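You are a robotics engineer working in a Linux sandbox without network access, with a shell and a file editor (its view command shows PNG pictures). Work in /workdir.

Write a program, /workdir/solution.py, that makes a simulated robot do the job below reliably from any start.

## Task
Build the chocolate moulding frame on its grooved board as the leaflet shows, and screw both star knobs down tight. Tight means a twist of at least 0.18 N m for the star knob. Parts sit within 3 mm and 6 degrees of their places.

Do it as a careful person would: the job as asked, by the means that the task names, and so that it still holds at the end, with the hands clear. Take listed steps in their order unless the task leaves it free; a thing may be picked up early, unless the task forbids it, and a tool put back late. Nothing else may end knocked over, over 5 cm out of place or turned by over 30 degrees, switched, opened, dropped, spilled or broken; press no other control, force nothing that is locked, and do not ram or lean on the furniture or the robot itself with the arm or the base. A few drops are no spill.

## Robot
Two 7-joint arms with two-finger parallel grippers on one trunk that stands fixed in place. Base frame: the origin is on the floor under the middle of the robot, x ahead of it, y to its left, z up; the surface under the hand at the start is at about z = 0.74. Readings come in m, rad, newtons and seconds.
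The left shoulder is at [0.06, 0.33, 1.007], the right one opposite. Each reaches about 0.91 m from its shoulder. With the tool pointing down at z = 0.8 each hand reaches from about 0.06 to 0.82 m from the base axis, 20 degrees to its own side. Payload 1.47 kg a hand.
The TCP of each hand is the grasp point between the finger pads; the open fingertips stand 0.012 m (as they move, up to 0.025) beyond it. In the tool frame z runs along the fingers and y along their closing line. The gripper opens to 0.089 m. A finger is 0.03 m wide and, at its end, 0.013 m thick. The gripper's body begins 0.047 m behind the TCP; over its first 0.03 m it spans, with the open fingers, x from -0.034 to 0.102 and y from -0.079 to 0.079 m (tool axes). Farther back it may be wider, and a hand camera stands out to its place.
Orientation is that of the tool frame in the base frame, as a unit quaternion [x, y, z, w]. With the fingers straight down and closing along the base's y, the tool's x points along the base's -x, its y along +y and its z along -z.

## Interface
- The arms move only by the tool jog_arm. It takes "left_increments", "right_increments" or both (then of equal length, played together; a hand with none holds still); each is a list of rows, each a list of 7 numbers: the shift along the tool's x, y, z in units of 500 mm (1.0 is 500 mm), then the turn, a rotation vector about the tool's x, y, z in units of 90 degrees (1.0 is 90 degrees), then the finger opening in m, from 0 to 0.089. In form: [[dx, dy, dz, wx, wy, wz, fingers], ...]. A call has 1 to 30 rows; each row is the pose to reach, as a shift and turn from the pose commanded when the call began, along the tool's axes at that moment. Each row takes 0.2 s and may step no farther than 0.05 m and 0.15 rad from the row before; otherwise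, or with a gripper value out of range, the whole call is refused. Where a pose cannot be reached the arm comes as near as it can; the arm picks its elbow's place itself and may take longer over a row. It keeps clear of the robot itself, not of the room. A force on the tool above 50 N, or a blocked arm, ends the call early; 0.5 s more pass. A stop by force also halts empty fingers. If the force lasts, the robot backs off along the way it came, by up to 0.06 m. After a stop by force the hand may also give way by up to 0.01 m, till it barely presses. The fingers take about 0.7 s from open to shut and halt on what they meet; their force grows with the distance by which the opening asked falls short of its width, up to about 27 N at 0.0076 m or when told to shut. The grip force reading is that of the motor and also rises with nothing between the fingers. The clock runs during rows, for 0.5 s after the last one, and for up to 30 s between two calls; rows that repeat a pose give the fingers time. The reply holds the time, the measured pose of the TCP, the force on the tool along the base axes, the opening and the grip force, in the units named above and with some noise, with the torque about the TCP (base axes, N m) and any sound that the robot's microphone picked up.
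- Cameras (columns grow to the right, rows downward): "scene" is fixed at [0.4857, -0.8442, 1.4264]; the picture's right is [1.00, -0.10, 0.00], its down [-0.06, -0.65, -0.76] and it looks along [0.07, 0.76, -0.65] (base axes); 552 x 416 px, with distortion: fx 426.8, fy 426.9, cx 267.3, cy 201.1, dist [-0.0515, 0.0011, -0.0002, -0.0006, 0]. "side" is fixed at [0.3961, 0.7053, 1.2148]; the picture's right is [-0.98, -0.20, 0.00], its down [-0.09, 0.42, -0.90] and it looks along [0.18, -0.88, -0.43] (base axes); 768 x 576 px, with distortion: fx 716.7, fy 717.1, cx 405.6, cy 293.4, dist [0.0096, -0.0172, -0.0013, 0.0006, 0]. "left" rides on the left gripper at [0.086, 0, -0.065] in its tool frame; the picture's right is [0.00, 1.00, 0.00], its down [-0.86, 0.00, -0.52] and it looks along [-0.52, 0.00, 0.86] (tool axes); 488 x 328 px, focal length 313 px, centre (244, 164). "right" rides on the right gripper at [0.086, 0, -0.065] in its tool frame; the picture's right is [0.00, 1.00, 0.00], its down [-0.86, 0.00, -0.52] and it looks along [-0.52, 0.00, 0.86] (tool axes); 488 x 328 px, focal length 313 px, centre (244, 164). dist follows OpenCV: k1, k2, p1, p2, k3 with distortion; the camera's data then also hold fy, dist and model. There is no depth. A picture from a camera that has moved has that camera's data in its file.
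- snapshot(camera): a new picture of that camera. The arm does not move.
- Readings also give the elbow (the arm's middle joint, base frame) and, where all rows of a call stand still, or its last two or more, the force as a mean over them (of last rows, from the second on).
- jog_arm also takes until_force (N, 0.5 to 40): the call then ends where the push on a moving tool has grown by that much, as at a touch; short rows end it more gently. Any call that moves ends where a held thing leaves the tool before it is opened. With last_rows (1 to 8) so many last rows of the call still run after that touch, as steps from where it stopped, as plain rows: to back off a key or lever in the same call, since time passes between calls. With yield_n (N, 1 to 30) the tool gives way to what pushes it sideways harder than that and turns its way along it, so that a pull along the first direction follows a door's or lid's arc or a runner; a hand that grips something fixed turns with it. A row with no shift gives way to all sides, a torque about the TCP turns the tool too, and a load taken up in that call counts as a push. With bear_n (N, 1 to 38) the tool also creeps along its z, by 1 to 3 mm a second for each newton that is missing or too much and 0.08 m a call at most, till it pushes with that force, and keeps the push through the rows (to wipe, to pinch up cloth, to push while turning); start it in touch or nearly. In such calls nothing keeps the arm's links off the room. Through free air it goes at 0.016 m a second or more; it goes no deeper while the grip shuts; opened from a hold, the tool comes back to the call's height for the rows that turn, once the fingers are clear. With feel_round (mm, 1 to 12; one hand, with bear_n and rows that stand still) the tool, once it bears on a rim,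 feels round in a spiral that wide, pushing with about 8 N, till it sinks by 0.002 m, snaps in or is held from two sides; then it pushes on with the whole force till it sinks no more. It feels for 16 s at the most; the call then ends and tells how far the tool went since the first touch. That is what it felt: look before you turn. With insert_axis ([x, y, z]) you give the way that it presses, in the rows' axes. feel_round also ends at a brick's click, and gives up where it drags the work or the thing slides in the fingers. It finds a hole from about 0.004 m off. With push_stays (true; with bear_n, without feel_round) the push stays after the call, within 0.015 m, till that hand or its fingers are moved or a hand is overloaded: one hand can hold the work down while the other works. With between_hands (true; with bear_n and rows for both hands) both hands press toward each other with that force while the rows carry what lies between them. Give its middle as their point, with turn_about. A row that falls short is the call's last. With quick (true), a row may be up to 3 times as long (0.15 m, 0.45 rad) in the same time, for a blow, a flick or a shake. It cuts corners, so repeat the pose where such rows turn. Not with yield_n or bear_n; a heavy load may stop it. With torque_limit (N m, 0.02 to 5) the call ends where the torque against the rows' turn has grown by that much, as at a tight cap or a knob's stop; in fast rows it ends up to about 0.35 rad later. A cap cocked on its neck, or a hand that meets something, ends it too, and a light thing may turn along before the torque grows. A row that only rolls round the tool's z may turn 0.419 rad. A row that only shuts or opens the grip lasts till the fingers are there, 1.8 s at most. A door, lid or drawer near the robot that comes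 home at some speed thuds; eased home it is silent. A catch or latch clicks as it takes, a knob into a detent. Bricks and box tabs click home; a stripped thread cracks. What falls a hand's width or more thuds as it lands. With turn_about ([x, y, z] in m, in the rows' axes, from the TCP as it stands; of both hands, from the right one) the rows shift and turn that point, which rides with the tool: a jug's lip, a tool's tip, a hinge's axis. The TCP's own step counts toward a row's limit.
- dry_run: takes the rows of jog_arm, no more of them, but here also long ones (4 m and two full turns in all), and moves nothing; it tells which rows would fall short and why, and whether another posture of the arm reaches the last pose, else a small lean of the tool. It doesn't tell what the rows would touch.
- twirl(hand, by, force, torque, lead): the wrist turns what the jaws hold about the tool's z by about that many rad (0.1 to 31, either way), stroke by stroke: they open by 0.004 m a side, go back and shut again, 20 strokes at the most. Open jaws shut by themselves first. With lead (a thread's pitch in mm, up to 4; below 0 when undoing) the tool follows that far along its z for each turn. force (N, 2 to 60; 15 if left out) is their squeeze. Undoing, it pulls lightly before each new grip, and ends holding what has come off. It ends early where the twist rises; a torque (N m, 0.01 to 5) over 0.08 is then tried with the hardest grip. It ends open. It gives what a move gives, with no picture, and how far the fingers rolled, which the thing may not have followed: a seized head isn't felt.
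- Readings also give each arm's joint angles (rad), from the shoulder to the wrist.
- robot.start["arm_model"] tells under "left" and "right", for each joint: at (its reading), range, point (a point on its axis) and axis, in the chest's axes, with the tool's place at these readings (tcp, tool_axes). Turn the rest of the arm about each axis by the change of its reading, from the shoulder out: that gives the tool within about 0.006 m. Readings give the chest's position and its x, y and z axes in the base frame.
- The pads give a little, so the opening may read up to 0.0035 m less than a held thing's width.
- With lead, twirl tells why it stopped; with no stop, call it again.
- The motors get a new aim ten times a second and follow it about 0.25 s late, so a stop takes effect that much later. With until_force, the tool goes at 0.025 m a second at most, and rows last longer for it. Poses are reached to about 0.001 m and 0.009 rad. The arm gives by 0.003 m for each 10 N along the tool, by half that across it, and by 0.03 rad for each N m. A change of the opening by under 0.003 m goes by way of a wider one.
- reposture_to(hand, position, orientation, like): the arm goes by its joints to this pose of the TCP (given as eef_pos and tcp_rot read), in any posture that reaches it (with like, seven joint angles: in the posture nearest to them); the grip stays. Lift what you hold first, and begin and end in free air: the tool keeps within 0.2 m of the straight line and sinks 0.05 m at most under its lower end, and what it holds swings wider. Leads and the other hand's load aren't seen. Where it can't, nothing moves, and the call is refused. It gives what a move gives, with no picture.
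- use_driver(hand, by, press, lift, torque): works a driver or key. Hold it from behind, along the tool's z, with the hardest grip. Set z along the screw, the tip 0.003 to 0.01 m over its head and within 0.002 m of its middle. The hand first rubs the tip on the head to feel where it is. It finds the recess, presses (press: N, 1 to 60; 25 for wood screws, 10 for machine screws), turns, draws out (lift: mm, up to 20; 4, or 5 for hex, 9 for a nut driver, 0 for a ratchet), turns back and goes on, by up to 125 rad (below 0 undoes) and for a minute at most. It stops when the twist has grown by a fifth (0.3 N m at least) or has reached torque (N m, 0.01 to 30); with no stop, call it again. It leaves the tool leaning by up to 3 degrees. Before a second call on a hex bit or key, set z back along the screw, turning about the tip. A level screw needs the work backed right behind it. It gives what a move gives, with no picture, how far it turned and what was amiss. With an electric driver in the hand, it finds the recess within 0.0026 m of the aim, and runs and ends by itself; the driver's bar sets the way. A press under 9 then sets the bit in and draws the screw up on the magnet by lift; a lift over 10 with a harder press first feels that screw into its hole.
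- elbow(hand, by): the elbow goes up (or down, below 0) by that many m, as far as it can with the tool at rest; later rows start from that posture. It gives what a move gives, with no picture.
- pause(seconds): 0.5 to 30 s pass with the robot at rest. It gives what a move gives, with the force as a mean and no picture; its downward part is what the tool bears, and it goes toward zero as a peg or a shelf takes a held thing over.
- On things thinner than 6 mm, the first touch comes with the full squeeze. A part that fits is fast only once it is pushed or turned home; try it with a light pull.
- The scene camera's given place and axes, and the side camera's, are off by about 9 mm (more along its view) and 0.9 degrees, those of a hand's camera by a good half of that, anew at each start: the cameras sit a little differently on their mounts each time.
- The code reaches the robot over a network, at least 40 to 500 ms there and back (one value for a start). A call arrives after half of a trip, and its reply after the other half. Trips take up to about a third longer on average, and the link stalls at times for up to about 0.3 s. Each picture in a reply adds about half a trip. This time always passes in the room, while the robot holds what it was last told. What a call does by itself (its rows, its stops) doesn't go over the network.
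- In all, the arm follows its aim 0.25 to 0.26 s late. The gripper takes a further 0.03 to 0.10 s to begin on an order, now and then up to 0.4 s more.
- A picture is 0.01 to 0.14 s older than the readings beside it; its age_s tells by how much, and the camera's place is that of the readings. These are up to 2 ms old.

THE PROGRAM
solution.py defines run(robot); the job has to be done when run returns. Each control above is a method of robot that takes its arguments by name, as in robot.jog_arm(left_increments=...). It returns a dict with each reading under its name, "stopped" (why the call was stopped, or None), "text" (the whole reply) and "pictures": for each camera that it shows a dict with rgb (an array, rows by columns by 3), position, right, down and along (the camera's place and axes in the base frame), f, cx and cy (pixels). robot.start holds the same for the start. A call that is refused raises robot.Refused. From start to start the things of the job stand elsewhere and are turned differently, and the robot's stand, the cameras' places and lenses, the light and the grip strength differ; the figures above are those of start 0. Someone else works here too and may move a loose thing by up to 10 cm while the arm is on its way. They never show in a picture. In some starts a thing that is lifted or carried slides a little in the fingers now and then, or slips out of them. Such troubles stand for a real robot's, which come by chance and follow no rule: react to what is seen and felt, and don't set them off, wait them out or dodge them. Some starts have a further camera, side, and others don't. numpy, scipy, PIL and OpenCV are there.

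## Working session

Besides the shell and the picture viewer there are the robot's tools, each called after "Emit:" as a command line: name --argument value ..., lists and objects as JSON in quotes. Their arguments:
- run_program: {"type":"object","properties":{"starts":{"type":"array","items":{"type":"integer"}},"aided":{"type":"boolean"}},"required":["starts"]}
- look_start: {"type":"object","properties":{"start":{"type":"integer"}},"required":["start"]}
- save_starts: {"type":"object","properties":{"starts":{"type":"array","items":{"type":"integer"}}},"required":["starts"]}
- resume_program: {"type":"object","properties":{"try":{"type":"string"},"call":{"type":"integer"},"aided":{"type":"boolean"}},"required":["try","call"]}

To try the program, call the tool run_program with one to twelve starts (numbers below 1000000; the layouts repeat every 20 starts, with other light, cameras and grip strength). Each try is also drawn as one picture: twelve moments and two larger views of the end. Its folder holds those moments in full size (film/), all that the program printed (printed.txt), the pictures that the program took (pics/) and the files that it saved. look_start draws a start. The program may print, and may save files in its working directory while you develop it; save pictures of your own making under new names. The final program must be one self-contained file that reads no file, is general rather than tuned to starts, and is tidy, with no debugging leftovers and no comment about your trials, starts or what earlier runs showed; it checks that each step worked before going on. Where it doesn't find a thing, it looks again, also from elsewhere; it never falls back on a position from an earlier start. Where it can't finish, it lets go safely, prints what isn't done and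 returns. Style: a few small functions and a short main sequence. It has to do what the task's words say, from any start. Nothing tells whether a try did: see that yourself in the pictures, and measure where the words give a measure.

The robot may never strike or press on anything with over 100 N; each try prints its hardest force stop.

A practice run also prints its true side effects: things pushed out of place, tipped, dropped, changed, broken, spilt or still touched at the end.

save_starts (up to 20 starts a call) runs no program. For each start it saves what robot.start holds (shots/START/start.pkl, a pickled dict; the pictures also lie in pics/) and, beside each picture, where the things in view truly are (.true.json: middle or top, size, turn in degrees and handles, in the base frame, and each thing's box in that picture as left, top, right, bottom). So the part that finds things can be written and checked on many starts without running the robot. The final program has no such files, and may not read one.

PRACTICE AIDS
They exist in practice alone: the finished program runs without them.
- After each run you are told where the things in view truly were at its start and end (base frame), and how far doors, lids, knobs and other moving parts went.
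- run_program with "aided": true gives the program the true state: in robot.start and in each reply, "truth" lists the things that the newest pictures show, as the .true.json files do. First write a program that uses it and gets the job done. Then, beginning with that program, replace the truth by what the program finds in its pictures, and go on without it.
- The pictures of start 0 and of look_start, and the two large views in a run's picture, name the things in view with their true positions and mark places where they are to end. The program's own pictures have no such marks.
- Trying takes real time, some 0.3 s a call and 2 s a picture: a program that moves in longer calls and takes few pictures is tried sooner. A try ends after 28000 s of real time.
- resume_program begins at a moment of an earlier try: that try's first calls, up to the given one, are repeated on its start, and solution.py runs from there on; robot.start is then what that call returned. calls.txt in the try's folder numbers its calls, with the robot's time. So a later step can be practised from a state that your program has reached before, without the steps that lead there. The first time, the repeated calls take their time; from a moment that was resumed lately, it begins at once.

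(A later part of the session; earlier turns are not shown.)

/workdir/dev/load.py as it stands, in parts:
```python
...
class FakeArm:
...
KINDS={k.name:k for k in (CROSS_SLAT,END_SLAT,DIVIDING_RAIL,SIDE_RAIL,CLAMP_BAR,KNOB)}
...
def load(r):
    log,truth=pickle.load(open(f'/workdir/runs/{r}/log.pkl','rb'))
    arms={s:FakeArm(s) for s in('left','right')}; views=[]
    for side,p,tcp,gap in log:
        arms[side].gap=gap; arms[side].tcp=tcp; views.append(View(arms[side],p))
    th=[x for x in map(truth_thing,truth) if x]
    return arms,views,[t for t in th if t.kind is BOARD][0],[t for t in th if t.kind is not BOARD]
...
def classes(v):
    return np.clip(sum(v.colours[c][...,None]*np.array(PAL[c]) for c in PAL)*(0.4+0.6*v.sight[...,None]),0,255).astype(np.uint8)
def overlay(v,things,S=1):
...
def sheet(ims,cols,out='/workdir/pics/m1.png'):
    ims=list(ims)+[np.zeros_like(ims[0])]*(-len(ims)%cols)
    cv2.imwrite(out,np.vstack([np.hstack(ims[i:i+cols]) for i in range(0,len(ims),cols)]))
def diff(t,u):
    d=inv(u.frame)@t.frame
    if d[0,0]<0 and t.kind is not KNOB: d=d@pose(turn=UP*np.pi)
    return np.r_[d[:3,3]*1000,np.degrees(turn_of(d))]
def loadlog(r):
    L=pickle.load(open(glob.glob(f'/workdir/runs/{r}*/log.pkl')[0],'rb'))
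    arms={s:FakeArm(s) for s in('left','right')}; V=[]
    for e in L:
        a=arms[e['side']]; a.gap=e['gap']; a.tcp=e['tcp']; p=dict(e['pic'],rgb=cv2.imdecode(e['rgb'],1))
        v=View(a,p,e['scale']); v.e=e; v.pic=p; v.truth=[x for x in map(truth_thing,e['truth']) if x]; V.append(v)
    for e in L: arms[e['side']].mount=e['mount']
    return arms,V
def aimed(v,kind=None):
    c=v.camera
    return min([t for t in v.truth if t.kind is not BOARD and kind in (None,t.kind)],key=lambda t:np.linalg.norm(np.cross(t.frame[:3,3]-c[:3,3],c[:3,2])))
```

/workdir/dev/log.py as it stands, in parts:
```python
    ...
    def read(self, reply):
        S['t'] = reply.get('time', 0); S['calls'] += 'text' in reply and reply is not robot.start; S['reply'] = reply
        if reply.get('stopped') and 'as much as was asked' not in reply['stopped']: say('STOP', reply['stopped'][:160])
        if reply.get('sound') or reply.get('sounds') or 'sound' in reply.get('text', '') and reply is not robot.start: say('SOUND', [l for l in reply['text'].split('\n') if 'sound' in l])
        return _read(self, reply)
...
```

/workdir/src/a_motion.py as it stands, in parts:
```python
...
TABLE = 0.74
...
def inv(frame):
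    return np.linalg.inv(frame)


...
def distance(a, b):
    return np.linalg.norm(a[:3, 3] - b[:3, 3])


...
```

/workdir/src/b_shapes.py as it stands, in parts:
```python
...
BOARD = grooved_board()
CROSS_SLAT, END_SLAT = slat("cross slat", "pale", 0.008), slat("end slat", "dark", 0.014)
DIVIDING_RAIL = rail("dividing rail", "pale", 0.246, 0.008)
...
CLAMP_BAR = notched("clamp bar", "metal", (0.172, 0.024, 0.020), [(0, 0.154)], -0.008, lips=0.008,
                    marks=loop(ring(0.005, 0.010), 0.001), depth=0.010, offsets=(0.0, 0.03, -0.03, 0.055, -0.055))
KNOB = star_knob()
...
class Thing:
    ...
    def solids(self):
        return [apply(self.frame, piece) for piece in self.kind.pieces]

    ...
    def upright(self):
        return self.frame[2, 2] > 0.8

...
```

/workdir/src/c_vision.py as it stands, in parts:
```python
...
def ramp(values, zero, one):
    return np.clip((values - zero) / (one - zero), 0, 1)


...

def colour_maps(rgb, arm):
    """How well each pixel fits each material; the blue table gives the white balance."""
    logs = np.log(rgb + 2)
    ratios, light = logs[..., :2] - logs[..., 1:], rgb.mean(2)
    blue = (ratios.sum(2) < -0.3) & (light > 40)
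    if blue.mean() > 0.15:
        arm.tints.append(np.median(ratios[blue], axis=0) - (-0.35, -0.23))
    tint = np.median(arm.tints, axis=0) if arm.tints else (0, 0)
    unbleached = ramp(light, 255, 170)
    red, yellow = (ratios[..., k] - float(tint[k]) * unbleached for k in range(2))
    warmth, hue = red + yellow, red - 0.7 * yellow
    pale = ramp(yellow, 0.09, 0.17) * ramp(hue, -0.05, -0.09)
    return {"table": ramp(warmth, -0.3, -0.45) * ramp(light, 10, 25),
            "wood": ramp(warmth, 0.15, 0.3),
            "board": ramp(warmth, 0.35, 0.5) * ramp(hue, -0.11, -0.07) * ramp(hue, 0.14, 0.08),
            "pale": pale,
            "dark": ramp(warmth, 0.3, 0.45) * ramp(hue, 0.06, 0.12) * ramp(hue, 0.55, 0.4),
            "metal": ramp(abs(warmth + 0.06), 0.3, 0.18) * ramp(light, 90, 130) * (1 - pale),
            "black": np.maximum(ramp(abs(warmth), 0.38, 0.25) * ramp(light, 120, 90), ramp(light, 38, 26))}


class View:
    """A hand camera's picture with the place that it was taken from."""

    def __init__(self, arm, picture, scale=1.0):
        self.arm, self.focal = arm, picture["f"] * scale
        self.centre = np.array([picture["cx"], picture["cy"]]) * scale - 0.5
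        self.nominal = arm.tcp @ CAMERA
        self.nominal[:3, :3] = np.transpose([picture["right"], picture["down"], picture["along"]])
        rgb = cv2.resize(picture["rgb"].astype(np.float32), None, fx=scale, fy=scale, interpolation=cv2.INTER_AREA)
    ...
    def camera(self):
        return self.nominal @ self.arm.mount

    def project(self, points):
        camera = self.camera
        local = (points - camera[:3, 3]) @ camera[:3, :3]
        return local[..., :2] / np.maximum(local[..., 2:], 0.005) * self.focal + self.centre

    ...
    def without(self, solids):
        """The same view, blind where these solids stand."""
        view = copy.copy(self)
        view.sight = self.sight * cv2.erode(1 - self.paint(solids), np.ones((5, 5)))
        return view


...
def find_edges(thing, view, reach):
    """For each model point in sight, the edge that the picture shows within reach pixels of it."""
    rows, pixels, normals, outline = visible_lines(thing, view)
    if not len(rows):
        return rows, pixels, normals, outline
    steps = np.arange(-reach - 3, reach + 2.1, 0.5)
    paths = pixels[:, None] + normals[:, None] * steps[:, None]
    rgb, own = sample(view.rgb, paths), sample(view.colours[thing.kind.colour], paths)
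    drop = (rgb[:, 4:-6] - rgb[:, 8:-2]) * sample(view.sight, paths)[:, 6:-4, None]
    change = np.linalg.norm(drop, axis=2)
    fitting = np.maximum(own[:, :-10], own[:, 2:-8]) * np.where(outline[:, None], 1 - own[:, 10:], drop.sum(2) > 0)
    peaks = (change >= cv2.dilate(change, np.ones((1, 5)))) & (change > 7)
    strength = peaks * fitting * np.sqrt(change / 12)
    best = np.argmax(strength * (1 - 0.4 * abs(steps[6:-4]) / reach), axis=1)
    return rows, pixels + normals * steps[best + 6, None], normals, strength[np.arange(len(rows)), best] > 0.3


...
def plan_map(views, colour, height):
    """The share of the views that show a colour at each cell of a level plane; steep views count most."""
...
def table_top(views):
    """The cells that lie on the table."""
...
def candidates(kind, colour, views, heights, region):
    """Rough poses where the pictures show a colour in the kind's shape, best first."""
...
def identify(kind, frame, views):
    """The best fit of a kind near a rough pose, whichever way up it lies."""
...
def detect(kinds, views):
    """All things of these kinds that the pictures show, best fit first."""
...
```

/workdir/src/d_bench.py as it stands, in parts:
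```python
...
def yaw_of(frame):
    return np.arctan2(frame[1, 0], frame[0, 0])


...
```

```bash
cd /workdir; export OMP_NUM_THREADS=1 OPENBLAS_NUM_THREADS=1; sed -i "s#glob.glob(f'/workdir/runs/{r}\*/log.pkl')\[0\]#(glob.glob(f'/workdir/runs/{r}/log.pkl')+glob.glob(f'/workdir/runs/{r}*/log.pkl'))[0]#" dev/load.py; python3 - <<'E'
p='src/c_vision.py'; s=open(p).read()
old=s[s.index("def colour_maps"):s.index("class View")]
new='''def colour_maps(rgb, arm):
    """How well each pixel fits each material; the blue table gives the white balance and the brightness."""
    logs = np.log(rgb + 2)
    ratios, light = logs[..., :2] - logs[..., 1:], rgb.mean(2)
    blue = (ratios.sum(2) < -0.3) & (light > 40)
    if blue.mean() > 0.15:
        arm.tints.append(np.median(ratios[blue], axis=0) - (-0.35, -0.23))
    tint = np.median(arm.tints, axis=0) if arm.tints else (0, 0)
    shade = light / float(np.median(light[blue] if blue.mean() > 0.15 else light))
    unbleached = ramp(light, 255, 170)
    red, yellow = (ratios[..., k] - float(tint[k]) * unbleached for k in range(2))
    warmth, hue = red + yellow, red - 0.7 * yellow
    pale = ramp(yellow, 0.09, 0.17) * ramp(hue, -0.05, -0.09)
    return {"table": ramp(warmth, -0.3, -0.45) * ramp(light, 10, 25),
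            "wood": ramp(warmth, 0.15, 0.3),
            "board": ramp(warmth, 0.35, 0.5) * ramp(hue, -0.11, -0.07) * ramp(hue, 0.14, 0.08),
            "pale": pale,
            "dark": ramp(warmth, 0.3, 0.45) * ramp(hue, 0.06, 0.12) * ramp(hue, 0.55, 0.4),
            "metal": ramp(abs(warmth + 0.06), 0.3, 0.18) * ramp(shade, 0.8, 1.1) * (1 - pale),
            "black": np.maximum(ramp(abs(warmth), 0.38, 0.25) * ramp(shade, 1.05, 0.8), ramp(shade, 0.33, 0.22))}


'''
s=s.replace(old,new)
s=s.replace("""    fitting = np.maximum(own[:, :-10], own[:, 2:-8]) * np.where(outline[:, None], 1 - own[:, 10:], drop.sum(2) > 0)
""","""    beyond = np.where(outline[:, None], 1 - 0.7 * own[:, 10:], drop.sum(2) > 0)
""").replace("strength = peaks * fitting * np.sqrt(change / 12)","strength = peaks * np.maximum(own[:, :-10], own[:, 2:-8]) * beyond * np.sqrt(change / 12)")
open(p,'w').write(s)
E
cat > dev/t11.py <<'E'
# replay all surveys' detection against the truth (first survey of each log, or all with 'a')
exec(open('/workdir/dev/load.py').read())
for r in sys.argv[2:]:
    arms,V=loadlog(r); idx=[i for i,v in enumerate(V) if 'sweep' in v.e['why']]
    for k in range(0,len(idx) if 'a' in sys.argv[1] else 1,12):
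        ov=[V[i] for i in idx[k:k+12]]; th={}
        for v in ov:
            for t in v.truth: th[(t.kind.name,*np.round(t.frame[:3,3]*100))]=t
        th=list(th.values()); b=[t for t in th if t.kind is BOARD][0]
        seated=[t for t in th if t.kind is not BOARD and t.frame[2,3]>0.775]; loose=[t for t in th if t.kind is not BOARD and t not in seated]
        t0=time.time(); found=detect(dict.fromkeys(t.kind for t in loose),[v.without([s for t in seated for s in t.solids()]) for v in ov]); out=[]
        for u in found:
            m=[t for t in loose if t.kind is u.kind and distance(t.frame,u.frame)<0.015]
            if m: loose.remove(m[0])
            out.append(f"{''.join(w[0] for w in u.kind.name.split())}{u.score:.2f}"+(('' if u.upright()==m[0].upright() else '!POSTURE') if m else f'!FALSE{np.round(u.frame[:3,3]*1000).astype(int)}'))
        print(r,idx[k],' '.join(out),'MISSED' if loose else '',*[t.kind.name for t in loose],'%.0fs'%(time.time()-t0))
E
(python3 dev/t11.py f 012_start{0,1,3} 011_start4 > /tmp/a 2>&1 & python3 dev/t11.py f 012_start{5,10,17} 011_start6 > /tmp/b 2>&1; wait; cat /tmp/a /tmp/b)
```

```text
012_start0 0 sk0.97 sk0.96 cb0.95 cs0.95 cb0.94 sr0.92 cs0.90 es0.89 sr0.86 dr0.85 es0.84 cs0.80 cb0.79!FALSE[ 738 -162  749] sk0.71!FALSE[ 722 -661  783] sk0.55!FALSE[ 461 -558  784] sk0.48!FALSE[499 233 755] cb0.48!FALSE[852  13 807] sk0.46!FALSE[ 524 -580  758] sk0.41!FALSE[ 478 -600  750] cb0.38!FALSE[ 537 -621  810] cb0.32!FALSE[905  40 786]  15s
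012_start1 0 sk0.96 sk0.96 es0.93 es0.93 cs0.92 cb0.92 cb0.92 cs0.90 dr0.88 sr0.87 cs0.86 sr0.80 cb0.72!FALSE[ 707 -184  749] cb0.60!FALSE[ 738 -183  760] sk0.60!FALSE[ 468 -621  754] sk0.53!FALSE[ 462 -585  805] sk0.51!FALSE[ 526 -629  748] cb0.50!FALSE[ 862 -124  775] cb0.41!FALSE[ 864 -231  765] es0.36!FALSE[ 801 -161  764] cb0.35!FALSE[ 952 -112  750]  13s
012_start3 0 sk0.97 sk0.97 cb0.94 cb0.93 dr0.92 cs0.92 es0.92 es0.91 sr0.85 sr0.82 cs0.75 cb0.68!FALSE[801  67 753] cs0.67 cb0.60!FALSE[ 880 -442  759] cb0.58!FALSE[ 800 -157  757] sk0.52!FALSE[ 467 -496  756] sk0.50!FALSE[ 325 -543  773] sk0.45!FALSE[ 340 -600  805] cb0.42!FALSE[668 -26 747] sk0.40!FALSE[509 173 768] sk0.33!FALSE[ 452 -487  789]  15s
011_start4 0 sk0.97 sk0.97 cb0.93 es0.92 cs0.92 dr0.91 cs0.91 cb0.90 es0.89 cs0.87 sr0.82 sr0.79 cb0.55!FALSE[ 734 -439  757] sk0.55!FALSE[ 867 -216  799] sk0.50!FALSE[ 881 -242  763] sk0.48!FALSE[ 308 -499  770] sk0.46!FALSE[ 300 -443  785] sk0.41!FALSE[ 787 -575  790] sk0.35!FALSE[285 231 819] cb0.32!FALSE[505 -37 751]  14sbash:  3645 Killed                     python3 dev/t11.py f 012_start{5,10,17} 011_start6 > /tmp/b 2>&1
```

```bash
cd /workdir; export OMP_NUM_THREADS=1 OPENBLAS_NUM_THREADS=1; python3 - <<'E'
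p='dev/load.py'; s=open(p).read()
old=s[s.index("def loadlog"):s.index("def aimed")]
new='''class Lazy:
    def __init__(s,L,arms): s.L,s.arms,s.c=L,arms,{}
    def __len__(s): return len(s.L)
    def __iter__(s): return (s[i] for i in range(len(s)))
    def __getitem__(s,i):
        if isinstance(i,slice): return [s[k] for k in range(len(s))[i]]
        i%=len(s)
        if i not in s.c:
            e=s.L[i]; a=s.arms[e['side']]; a.gap=e['gap']; a.tcp=e['tcp']; p=dict(e['pic'],rgb=cv2.imdecode(e['rgb'],1))
            v=View(a,p,e['scale']); v.e=e; v.pic=p; v.truth=[x for x in map(truth_thing,e['truth']) if x]; s.c[i]=v
            if len(s.c)>30: s.c.pop(next(iter(s.c)))
        return s.c[i]
def loadlog(r):
    L=pickle.load(open((glob.glob(f'/workdir/runs/{r}/log.pkl')+glob.glob(f'/workdir/runs/{r}*/log.pkl'))[0],'rb'))
    arms={s:FakeArm(s) for s in('left','right')}; V=Lazy(L,arms)
    for e in L: arms[e['side']].mount=e['mount']
    V[:min(12,len(L))]
    return arms,V
'''
open(p,'w').write(s.replace(old,new))
p='dev/t11.py'; s=open(p).read()
open(p,'w').write(s.replace("idx=[i for i,v in enumerate(V) if 'sweep' in v.e['why']]","idx=[i for i,e in enumerate(V.L) if 'sweep' in e['why']]").replace("f'!FALSE{np.round(u.frame[:3,3]*1000).astype(int)}'","'!F'"))
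p='src/c_vision.py'; s=open(p).read()
s=s.replace("""    beyond = np.where(outline[:, None], 1 - 0.7 * own[:, 10:], drop.sum(2) > 0)
""","""    stands_out = 0.7 if thing.kind.colour in ("pale", "dark") else 1
    beyond = np.where(outline[:, None], 1 - stands_out * own[:, 10:], drop.sum(2) > 0)
""")
open(p,'w').write(s)
E
(python3 dev/t11.py f 012_start{0,1,3} 011_start4 > /tmp/a 2>&1 & python3 dev/t11.py f 012_start{5,10,17} 011_start6 > /tmp/b 2>&1; wait; cat /tmp/a /tmp/b); python3 dev/t9.py h 012_start10 | cut -c1-140 | head -24
```

```text
012_start0 0 sk0.97 sk0.96 cs0.95 cb0.95 cb0.94 sr0.92 cs0.90 es0.89 sr0.86 dr0.85 es0.84 cs0.83 cb0.79!F sk0.56!F sk0.54!F sk0.52!F sk0.44!F cb0.41!F sk0.37!F  16s
012_start1 0 sk0.96 sk0.96 es0.94 es0.93 cs0.92 cb0.92 cb0.92 cs0.91 dr0.88 sr0.87 cs0.86 sr0.80 cb0.64!F sk0.56!F cb0.42!F sk0.37!F es0.36!F sk0.36!F  18s
012_start3 0 sk0.97 sk0.97 cb0.94 cb0.93 dr0.92 cs0.92 es0.92 es0.91 sr0.85 sr0.82 cs0.75 cs0.67 sk0.60!F cb0.59!F cb0.56!F sk0.35!F sk0.35!F cb0.32!F  24s
011_start4 0 sk0.97 sk0.97 cb0.93 es0.92 cs0.92 cs0.91 cs0.91 dr0.91 cb0.91 es0.89 sr0.82 sr0.79 sk0.54!F sk0.51!F sk0.48!F sk0.42!F sk0.39!F  30s
012_start5 0 cb0.98 sk0.97 sk0.96 cb0.94 sr0.93 dr0.92 cs0.92 es0.91 cs0.90 cs0.87 sr0.84 es0.83 sk0.59!F sk0.55!F sk0.53!F sk0.50!F sk0.36!F sk0.35!F cb0.33!F cs0.30!F  16s
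012_start10 0 sk0.97 sk0.97 cb0.95 cs0.92 cb0.91 sr0.91 es0.87 es0.86 cs0.80 cs0.73!F sr0.71 sk0.71!F cb0.71!F cs0.61 sk0.51!F sk0.42!F sk0.42!F cb0.38!F MISSED dividing rail 22s
012_start17 0 cb0.97 sk0.97 sk0.95 cb0.95 sr0.89 cs0.88 cs0.87 dr0.85 cs0.84 cb0.83!F es0.83 sr0.82 es0.82 cb0.77!F es0.67!F sk0.55!F sk0.50!F sk0.41!F sk0.38!F  26s
011_start6 0 cb0.97 sk0.97 sk0.97 cb0.95 es0.95 dr0.92 cs0.91 cs0.91 cs0.91 cb0.87!F cb0.86!F sr0.86 es0.85 sr0.84 sk0.54!F sk0.51!F sk0.50!F cb0.39!F sk0.37!F  26s
012_start10
23 end slat 1.05 moved [ 0.45 -1.01  0.36] 0.0 err [-1.02  0.84 -2.86] board 0.98 [0.3, 0.87, 0.09]
24 end slat 0.89 moved [-0.37 -0.05  2.98] 3.5 err [-1.36  1.49 -1.72] board 0.88 [0.63, 0.54, 0.19]
42 end slat 1.05 moved [-1.31 -0.73 -0.42] -0.0 err [-0.56  0.19 -1.3 ] board 0.77 [0.19, 0.66, 0.11]
43 end slat 1.05 moved [-0.09 -0.05 -0.01] -0.0 err [-0.17  0.56 -0.99] board 0.92 [0.23, 0.66, 0.12]
49 cross slat 0.99 moved [-1.   -0.95 -0.26] 0.0 err [ 0.03  0.95 -0.64] board 0.97 [0.28, 0.72, 0.04]
50 cross slat 0.99 moved [-0.17 -0.09  0.06] -0.0 err [-0.05  1.56 -0.  ] board 0.86 [0.25, 0.71, 0.06]
56 cross slat 0.98 moved [ 0.11 -0.94  0.26] -0.0 err [-0.12  1.05 -0.1 ] board 0.97 [0.36, 0.66, 0.07]
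57 cross slat 0.99 moved [-0.07 -0.18  0.15] -0.0 err [-0.77  1.11 -0.86] board 0.84 [0.38, 0.78, 0.06]
63 cross slat 0.97 moved [-0.69 -0.93  1.78] -0.4 err [ 0.58 -0.73 -1.4 ] board 0.98 [0.51, 0.48, 0.06]
64 cross slat 1.05 moved [-0.18 -0.17  0.09] 0.0 err [ 0.43 -1.07 -1.2 ] board 0.93 [0.29, 0.58, 0.11]
70 end slat 0.95 moved [-0.59 -1.08  1.02] -1.4 err [ 1.41 -0.85 -1.86] board 0.96 [0.47, 0.2, 0.06]
71 end slat 1.01 moved [-0.   -0.03 -0.04] 0.1 err [ 1.24 -1.11 -1.66] board 0.89 [0.36, 0.18, 0.06]
77 side rail 1.02 moved [-1.26 -0.65 -0.09] -0.0 err [-0.96  1.42 -0.3 ] board 0.89 [0.38, 0.2, 0.1]
78 side rail 1.02 moved [ 0.08 -0.12  0.13] -0.0 err [-1.18  1.26 -0.42] board 0.63 [0.38, 0.15, 0.1]
84 dividing rail 1.01 moved [-0.2  -0.66 -0.02] 0.0 err [ 0.49  1.08 -1.58] board 0.89 [0.18, 0.69, 0.02]
102 dividing rail 0.94 moved [-0.32 -0.64  1.7 ] 1.8 err [-0.71  1.65  4.59] board 0.9 [0.12, 0.68, 0.01]
103 dividing rail 1.0 moved [-0.03 -0.2  -0.09] 0.0 err [0.08 0.53 5.09] board 0.88 [0.15, 0.16, 0.01]
109 side rail 0.69 moved [-0.81 -0.9  -0.64] 1.0 err [ 0.23  1.07 -1.14] board 0.82 [0.13, 0.67, 0.02]
110 side rail 0.77 moved [-0.02 -0.13 -0.07] 0.0 err [ 0.48  0.52 -1.46] board 0.78 [0.13, 0.84, 0.03]
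116 clamp bar 1.04 moved [ 0.53 -0.8   0.52] 0.0 err [-0.21  0.73  0.18] board 0.9 [0.32, 0.06, 0.01]
117 clamp bar 1.04 moved [ 0.09 -0.28  0.18] 0.0 err [-0.12  1.   -0.39] board 0.86 [0.35, 0.05, 0.02]
123 clamp bar 0.98 moved [ 0.52 -0.4   0.49] -0.0 err [-0.06 -0.62 -0.49] board 0.82 [0.59, 0.47, 0.05]
124 clamp bar 1.01 moved [-0.   -0.31 -0.14] -0.0 err [-0.16 -0.53  0.09] board 0.84 [0.39, 0.29, 0.03]
```

```bash
cd /workdir; export OMP_NUM_THREADS=1 OPENBLAS_NUM_THREADS=1; cat > dev/t10.py <<'E'
exec(open('/workdir/dev/load.py').read())
ims=[]
for r in ('011_start6','012_start17'):
    arms,V=loadlog(r); ov=V[:12]
    F=detect([CLAMP_BAR],ov)
    for u in F[1:4]:
        v=min(ov,key=lambda v:np.linalg.norm(v.project(u.frame[:3,3])-(244,140))); print(r,u.score,u.frame[:3,3],u.frame[2,:3])
        x,y=v.project(u.frame[:3,3]).astype(int); x=min(max(x,100),388); y=min(max(y,80),248)
        ims.append(np.vstack([im[(y-80)*3:(y+80)*3,(x-100)*3:(x+100)*3] for im in (overlay(v,[u],3),)]))
sheet(ims,3)
E
python3 dev/t10.py
```

```text
011_start6 0.952867181339004 [ 0.47 -0.32  0.75] [-0.   -0.04  1.  ]
011_start6 0.8659120458736824 [ 0.65 -0.13  0.75] [-0.   -0.01 -1.  ]
011_start6 0.8624571057523374 [ 0.69 -0.13  0.75] [ 0.01  0.05 -1.  ]
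012_start17 0.9488607381152939 [ 0.8  -0.52  0.75] [-0.01 -0.05  1.  ]
012_start17 0.8293445530327188 [ 0.81 -0.16  0.76] [ 0.05  0.25 -0.97]
012_start17 0.7680855996359955 [ 0.77 -0.16  0.75] [-0.03  0.09  1.  ]
```

View /workdir/pics/m1.png

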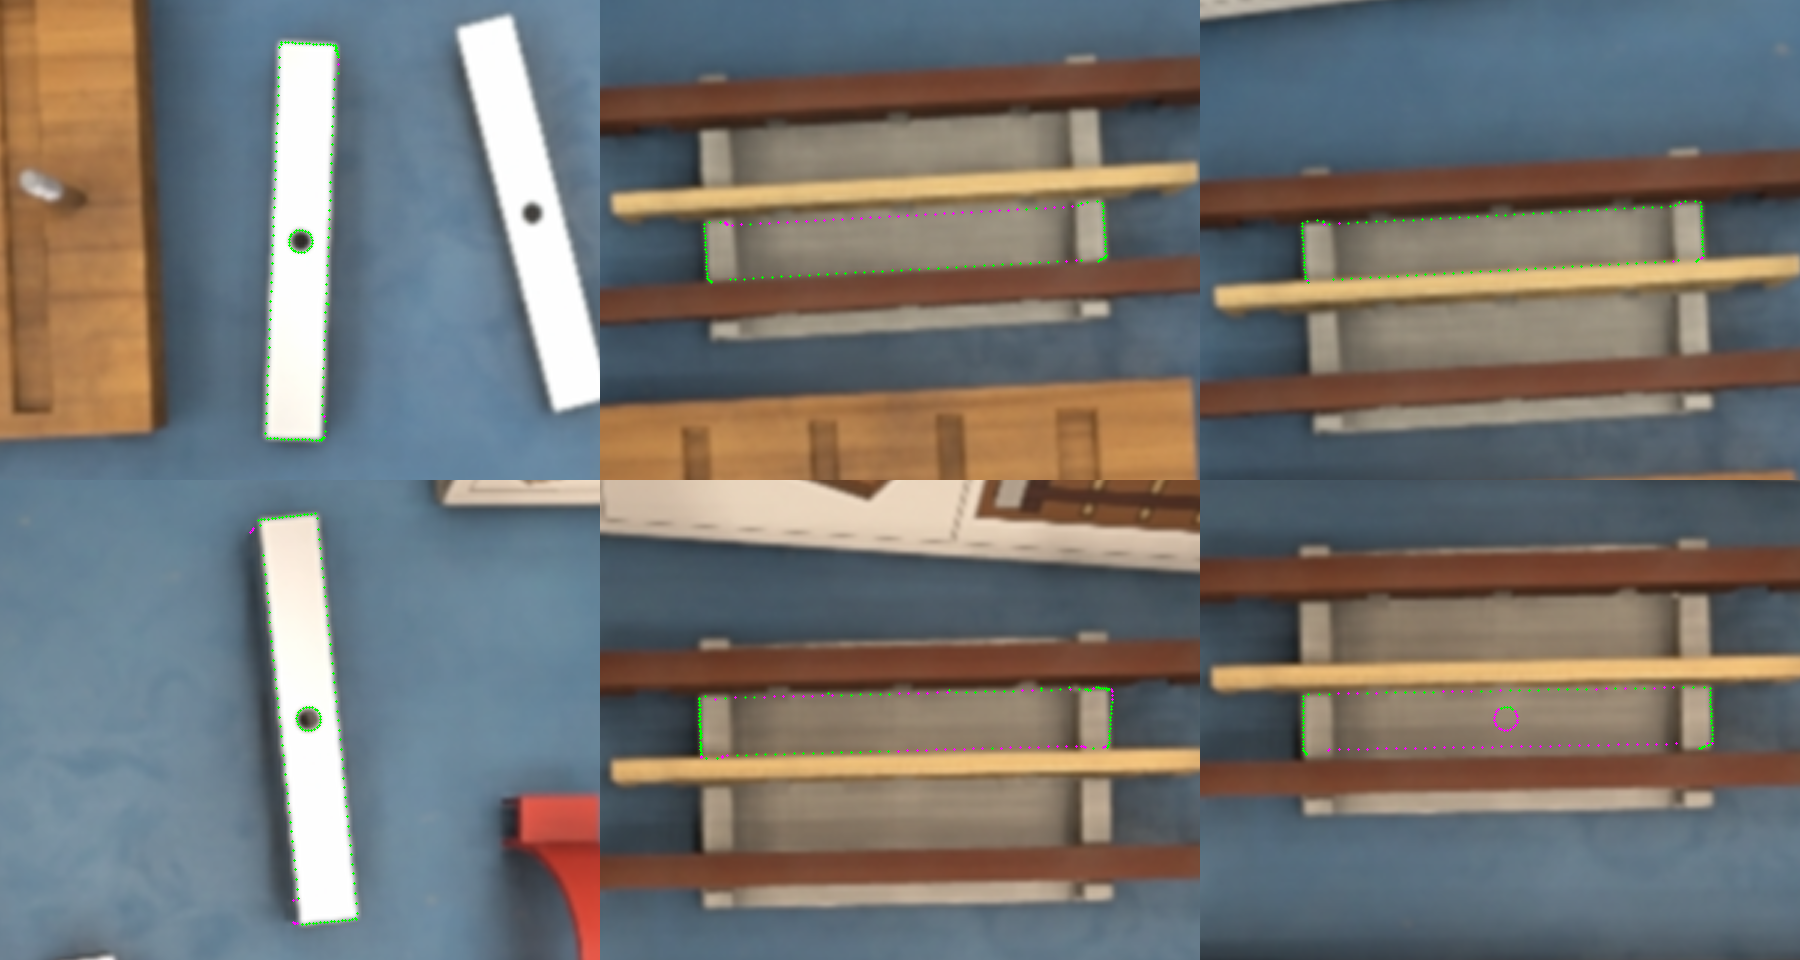

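```bash
cd /workdir; export OMP_NUM_THREADS=1 OPENBLAS_NUM_THREADS=1; cat > dev/t10.py <<'E'
exec(open('/workdir/dev/load.py').read())
ims=[]
arms,V=loadlog('012_start10'); ov=V[:12]
H=TABLE + np.array([0.012, 0.026, 0.045, 0.065])
for kind in (DIVIDING_RAIL,CROSS_SLAT):
  for f in candidates(kind,'pale',ov,H,table_top(ov)):
    u=identify(kind,f,ov); print(kind.name,f[:3,3]*1000,round(u.score,2),u.frame[:3,3]*1000,u.frame[2,:3])
t=[t for v in ov for t in v.truth if t.kind is DIVIDING_RAIL][0]
u=identify(t.kind,t.frame,ov); print(u.score,diff(u,t))
for v in sorted(ov,key=lambda v:np.linalg.norm(v.camera[:2,3]-t.frame[:2,3]))[:3]:
    ims+=[overlay(v,[u],1),classes(v)]
ims.append(cv2.resize(np.dstack([np.uint8(255*plan_map(ov,'pale',h)).T for h in H[:3]])[::-1,::-1],(488,328)))
sheet(ims,4)
E
python3 dev/t10.py
```

```text
dividing rail [747.  25. 752.] 0.68 [745.13  23.24 762.53] [-0.   -0.01  1.  ]
dividing rail [723. 292. 752.] 0.11 [716.35 300.13 750.19] [ 0.   -0.04 -1.  ]
dividing rail [495. 217. 766.] 0.11 [489.53 218.25 762.77] [-0.    0.04  1.  ]
dividing rail [498. 298. 766.] 0.12 [489.02 297.1  763.36] [-0.01 -0.02  1.  ]
dividing rail [ 483. -131.  766.] 0.07 [ 489.41 -131.41  760.45] [ 0.02  1.   -0.04]
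cross slat [741. 268. 752.] 0.92 [741.65 266.16 754.42] [-0.01  0.09  1.  ]
cross slat [528. 217. 766.] 0.61 [524.61 217.97 760.93] [0.   0.02 1.  ]
cross slat [528. 298. 766.] 0.8 [527.54 297.19 761.77] [-0.01 -0.    1.  ]
cross slat [744.  55. 752.] 0.73 [744.44  57.73 761.19] [-0.02 -0.03  1.  ]
cross slat [ 516. -626.  805.] 0.11 [ 513.66 -616.63  831.21] [ 0.05  0.99 -0.12]
cross slat [747. -44. 752.] 0.09 [746.43 -41.11 754.41] [-0.    0.04 -1.  ]
cross slat [ 507. -656.  766.] 0.08 [ 494.76 -637.91  800.56] [0.09 0.98 0.18]
cross slat [ 489. -677.  752.] 0.18 [ 484.88 -671.84  757.45] [-0.01  0.02 -1.  ]
0.715545861943491 [-1.26  0.39  2.14  1.4  -0.11  1.06]
```

View /workdir/pics/m1.png

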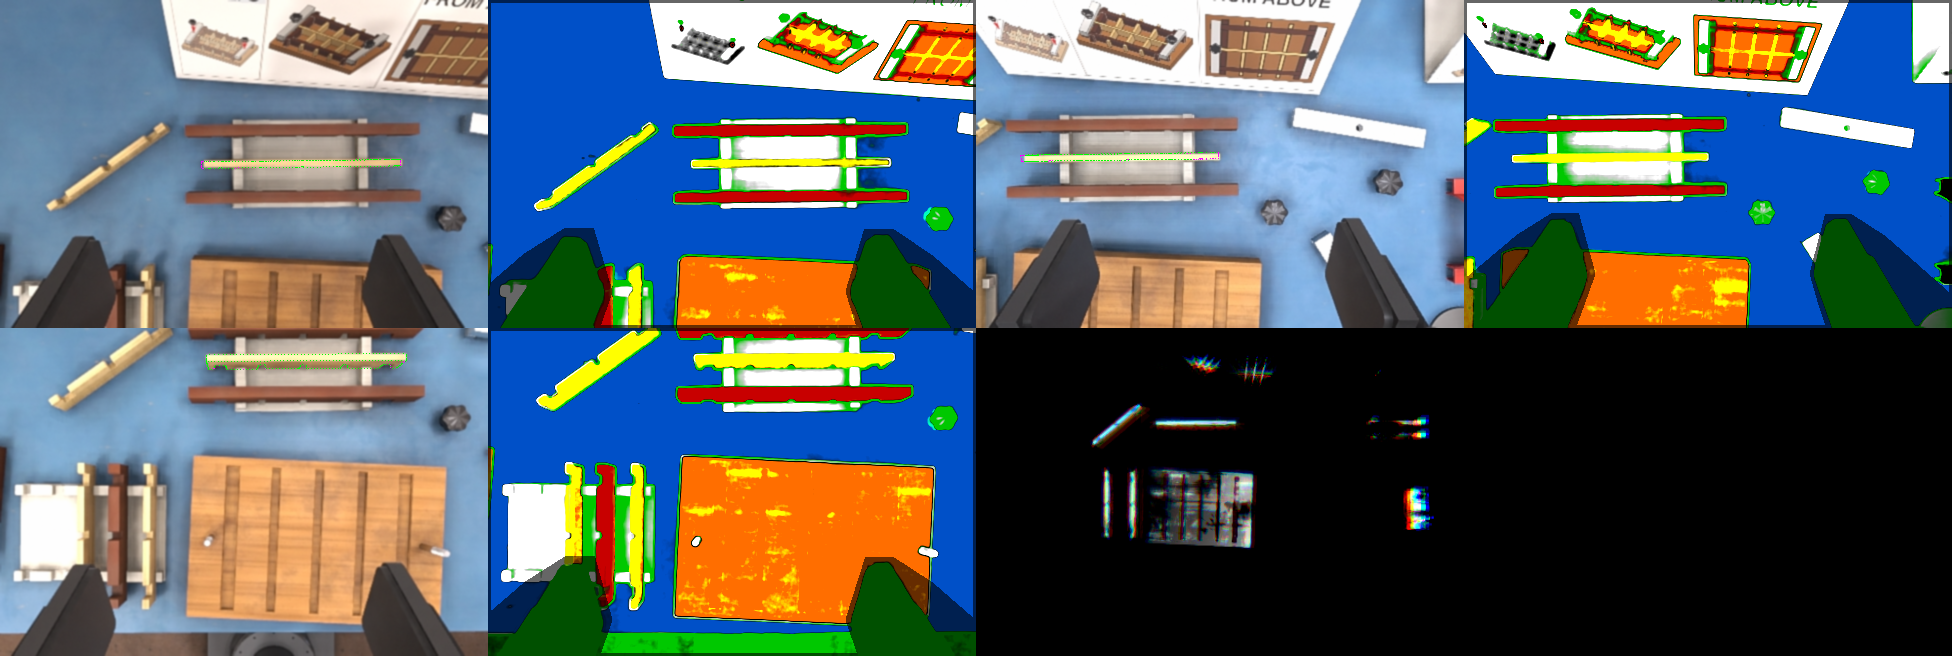

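```bash
cd /workdir; export OMP_NUM_THREADS=1 OPENBLAS_NUM_THREADS=1; cat > dev/t10.py <<'E'
exec(open('/workdir/dev/load.py').read())
import re
A=[]
for r in ['012_start%d'%s for s in (0,1,3,5,10,17)]:
    L=pickle.load(open(f'runs/{r}/log.pkl','rb')); lines=open(f'runs/{r}/printed.txt').read().split('\n'); rows=[]
    for l in lines:
        m=re.match(r'\[\d+s c\d+ p(\d+)\]\s+shut gap \S+ off \[(.*)\]',l)
        if not m: continue
        i=int(m[1]); off=np.array(m[2].split(),float)/1000
        if i+1>=len(L) or not L[i]['held'] or not L[i+1]['held']: continue
        e=L[i]; kind=KINDS[e['held'][0]]; prior=e['held'][1]; fit=L[i+1]['held'][1]
        T=[t for t in map(truth_thing,e['truth']) if t and t.kind is kind]
        if not T: continue
        t=min(T,key=lambda t:distance(t.frame,e['tcp']@prior)); true=(inv(e['tcp'])@t.frame)[:3,3]
        rows.append(np.r_[prior[:3,3]-true,prior[:3,3]-off*(1,0,1)-true,fit[:3,3]-true]*1000)
    rows=np.array(rows); A.append(rows); print(r,len(rows),'mean',rows.mean(0),'rms',np.sqrt((rows**2).mean(0)))
A=np.vstack(A); print(np.sqrt((A**2).mean(0)), np.sqrt((((A[:,3:6]+A[:,6:])/2)**2).mean(0)), np.median(abs(A),0))
E
python3 dev/t10.py
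```

```text
012_start0 10 mean [ 0.48  0.04 -0.16  0.11  0.04  0.33  0.06  0.28  0.27] rms [1.   0.37 0.59 0.38 0.37 0.56 0.62 0.47 0.99]
012_start1 7 mean [-0.65  0.07 -1.99 -0.38  0.07 -1.76 -0.17 -0.05  0.05] rms [0.85 0.24 4.41 0.72 0.24 4.27 0.91 0.25 0.95]
012_start3 10 mean [ 0.48  0.05  0.77  0.04  0.05  1.1   0.02 -0.18  1.32] rms [0.88 0.58 1.01 0.54 0.58 1.14 0.81 0.75 1.74]
012_start5 13 mean [-0.06  0.03  0.35 -0.19  0.03  0.64 -0.17 -0.16  0.26] rms [1.07 0.38 0.94 0.57 0.38 1.01 0.78 0.47 0.82]
012_start10 11 mean [-0.07 -0.09  0.04 -0.05 -0.09  0.21 -0.46 -0.92  0.48] rms [0.83 0.44 2.2  0.65 0.44 2.01 0.73 0.99 1.85]
012_start17 13 mean [ 0.05  0.06 -0.11 -0.    0.06  0.17 -0.18 -0.    0.16] rms [1.17 0.32 0.64 0.38 0.32 0.43 0.88 0.36 1.14]
[0.99 0.4  1.85 0.54 0.4  1.78 0.79 0.61 1.31] [0.59 0.47 1.37] [0.8  0.23 0.6  0.34 0.23 0.58 0.45 0.36 0.6 ]
```

```bash
cd /workdir; for s in 0 1 3 5 10 17; do grep "inserted" runs/012_start$s/printed.txt | sed -e 's/.*part at \[//' -e 's/\].*//' | awk '{printf "%s ",$3}'; echo; done; grep "in hand" runs/012_start1/printed.txt | cut -c1-150 | awk 'NR>4 && NR<13'; grep -A3 -i "knob" runs/008_*/printed.txt | tail -20 | cut -c1-250; ls runs/008*
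```

```text
-0.2 -0.2 -0.1 0.1 -0.3 11.9 1.2 -0.8 21.2 -0.1 
2.2 0.9 0.2 -0.7 -0.9 11.8 0.4 
-1.3 -0.7 -3. -0.7 -2.4 11.2 12.5 0.4 12.1 0.2 
-0.4 0.4 0.1 0.5 -0.1 -0.9 0.6 -0.2 0.6 -0.1 
3.8 -0.5 -0. 0. -0.6 -1.9 -0.4 3. 23.5 0.5 20.3 
0.7 -3.3 -0.5 -2.3 -0.3 12.5 -0.6 12.5 11. -0.9 0.9 0.2 
[222s c120 p38]   in hand 0.22 0.96 moved [ 1.9 -0.2  9.8] pitch -0.8 err[-1.8 -0.2  1.6] yaw0.1 tilt0.6/1.0
[225s c122 p39]   in hand 0.97 0.97 moved [0.  0.1 0.2] pitch 0.0 err[-1.8 -0.4  0.3] yaw0.2 tilt0.3/1.0
[278s c153 p45]   in hand 0.91 0.91 moved [ 0.5 -0.1  0.6] pitch -0.1 err[-0.2 -0.2 -0.7] yaw0.3 tilt0.2/1.0
[281s c155 p46]   in hand 0.88 0.88 moved [-0.   0.1  0.1] pitch -0.0 err[-0.3 -0.6 -1.1] yaw-0.3 tilt0.3/1.0
[329s c183 p52]   in hand 0.89 0.89 moved [0.9 0.  0.5] pitch -0.0 err[-0.5 -0.1 -0.6] yaw0.0 tilt0.5/1.0
[333s c185 p53]   in hand 0.76 0.83 moved [ 0.1 -0.1  0.2] pitch 0.0 err[ 0.1  0.1 -1. ] yaw0.2 tilt0.3/1.0
[378s c212 p59]   in hand 0.9 0.9 moved [ 0.2 -0.1  0.3] pitch -0.1 err[ 0.8 -0.1  0.8] yaw-0.0 tilt0.3/0.0
[381s c214 p60]   in hand 0.84 0.86 moved [-0.2 -0.  -0. ] pitch -0.0 err[ 0.7 -0.5  0.2] yaw0.1 tilt0.3/1.0
star knob gap 0.0307 27.3 [0.5 0.  0.1]
up 0.0307 [-0.5 -0.6 -1. ] [0.04, 0.02, -0.01]
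placed [-0.0003  0.0004  0.0002] [0.3 0.  0.1] [0.01, 0.03, 0.02] stopped in row 13 (right hand): the force on the tool changed by as much as was asked; the commanded pose now lies on the row's line, as far along as the tool got 347.3
time: 411.4
--
star knob gap 0.031 28.0 [ 0.3 -0.2 -0.1]
up 0.031 [-0.3  0.6  0.1] [0.0, 0.03, -0.03]
placed [-0.0007 -0.001   0.0008] [-2.  -1.1  1.8] [0.02, 0.02, 0.04] stopped in row 12 (right hand): the force on the tool changed by as much as was asked; the commanded pose now lies on the row's line, as far along as the tool got 540.0
time: 603.8
calls.txt
film
film.png
pics
printed.txt
solution.py
```

```bash
cd /workdir; export OMP_NUM_THREADS=1 OPENBLAS_NUM_THREADS=1; grep -n -i "knob" dev/exp1.py | head; sed -n '/placed/,$p' runs/008_*/printed.txt | tail -32 | cut -c1-260; cat > dev/t10.py <<'E'
exec(open('/workdir/dev/load.py').read())
ims=[]
arms,V=loadlog('012_start0')
for i in (147,148,149):
    v=V[i]; t=aimed(v,KNOB); u=identify(KNOB,t.frame,V[147:149])
    x,y=v.project(u.frame[:3,3]).astype(int)
    ims.append(overlay(v,[u],6)[(y-40)*6:(y+40)*6,(x-40)*6:(x+40)*6]); print(np.degrees(yaw_of(u.frame)),np.degrees(yaw_of(t.frame)),np.degrees(yaw_of(v.e['tcp'])))
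sheet(ims,3)
E
python3 dev/t10.py
```

```text
50:    for t,k in zip(get('star knob'),(1,-1)):
right_elbow: [0.1719, -0.213, 1.256]
chest position: [0.0, -0.0, 1.007]
chest axes: [[1.0, 0.0, 0.0], [0.0, 1.0, 0.0], [0.0, 0.0, 1.0]]
fingers rolled: 15.708
strokes: 6
[ 0.0001 -0.0007 -0.0039]
time: 700.4
left_eef_pos: [0.3596, 0.4486, 1.0507]
left_tcp_rot: [-0.481, 0.877, 0.003, -0.001]
left_wrist_force: [0.3, 0.2, 0.2]
left_mean force: [0.03, 0.3, 0.07]
left_torque: [-0.02, 0.0, 0.01]
left_finger_gap: 0.0268
left_gripper_force: 0.0
left_joint angles: [-1.843, 1.326, 2.335, 2.187, -0.876, 1.997, -1.541]
left_elbow: [0.0229, 0.6074, 1.1149]
right_eef_pos: [0.4738, 0.0316, 0.8452]
right_tcp_rot: [0.955, 0.296, -0.004, 0.003]
right_wrist_force: [-0.7, 0.0, 0.1]
right_mean force: [-0.12, -0.05, 0.08]
right_torque: [-0.01, 0.01, -0.01]
right_finger_gap: 0.0455
right_gripper_force: 0.0
right_joint angles: [0.475, 0.422, 0.272, 1.866, -0.147, 0.883, 0.218]
right_elbow: [0.2033, -0.243, 1.2525]
chest position: [0.0, -0.0, 1.007]
chest axes: [[1.0, 0.0, 0.0], [0.0, 1.0, 0.0], [0.0, 0.0, 1.0]]
fingers rolled: 4.538
strokes: 4
stopped: the twist at the wrist rose to the torque asked for
[ 0.0007 -0.0002 -0.0048]
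                                                                                                                                                                                                                                                                    
-56.0436507751258 -86.0 -26.603575133738545
-56.0436507751258 -86.0 -26.078453141427413
-56.0436507751258 -86.0 3.7846364381894997
```

View /workdir/pics/m1.png

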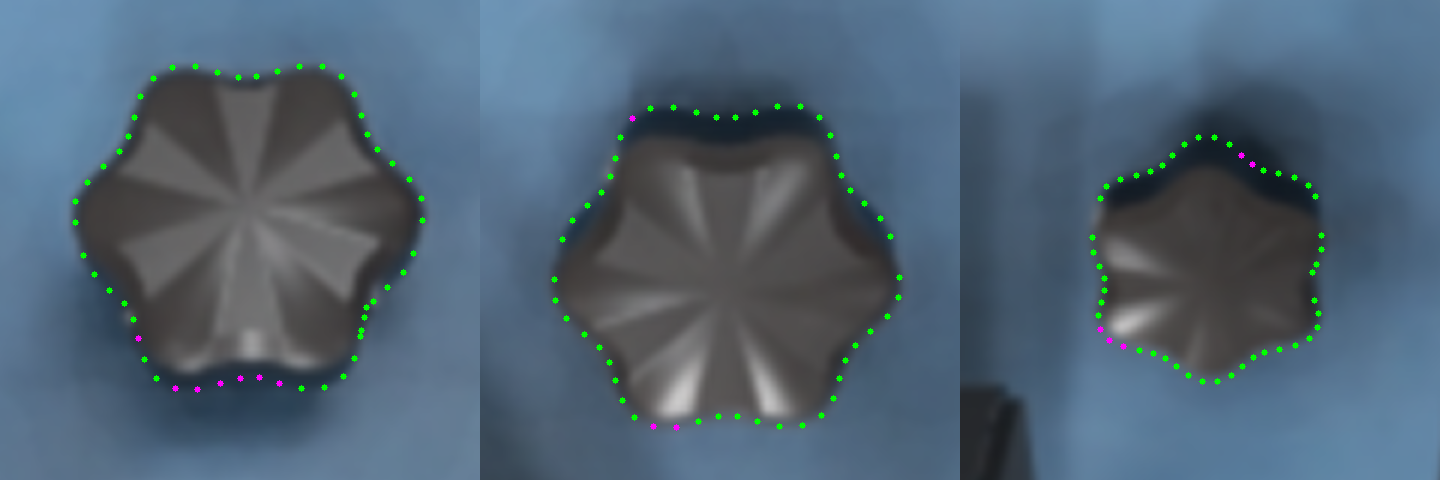

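```bash
cd /workdir; export OMP_NUM_THREADS=1 OPENBLAS_NUM_THREADS=1; grep "^464 " runs/012_start5/moves.txt | cut -c150-; sed -n 118,135p runs/012_start5/printed.txt | grep -A4 "inspect side" | cut -c1-150; cat > dev/t10.py <<'E'
exec(open('/workdir/dev/load.py').read())
ims=[]
for r,ii in (('012_start1',(126,127,128)),('012_start5',(138,139,140))):
    arms,V=loadlog(r)
    ims+=[cv2.resize(V[i].pic['rgb'][...,::-1],None,fx=1.3,fy=1.3) for i in ii]
sheet(ims,3)
E
python3 dev/t10.py
```

```text
ntil_force': 6} 
[836s c506 p159] inspect side rail 0.94 err[-0.1 -0.1 -0.8] yaw0.1 tilt1.0/0.0
[836s c506 p159]   grip left hold [-24.8  -0.   36.3] pitch 0.30 lean 0.44 open 33
[843s c509 p160]   hover 0.88 err[-1.  -0.4 -0.5] yaw0.1 tilt1.0/0.0
[849s c513 p160]   shut gap 14.0 off [-0.9  0.5 -0.7]
[854s c517 p161]   in hand 0.69 0.7 moved [-0.  -0.1 -0.1] pitch 0.0 err[-2.  -0.5 -1.3] yaw0.2 tilt0.5/1.0
```

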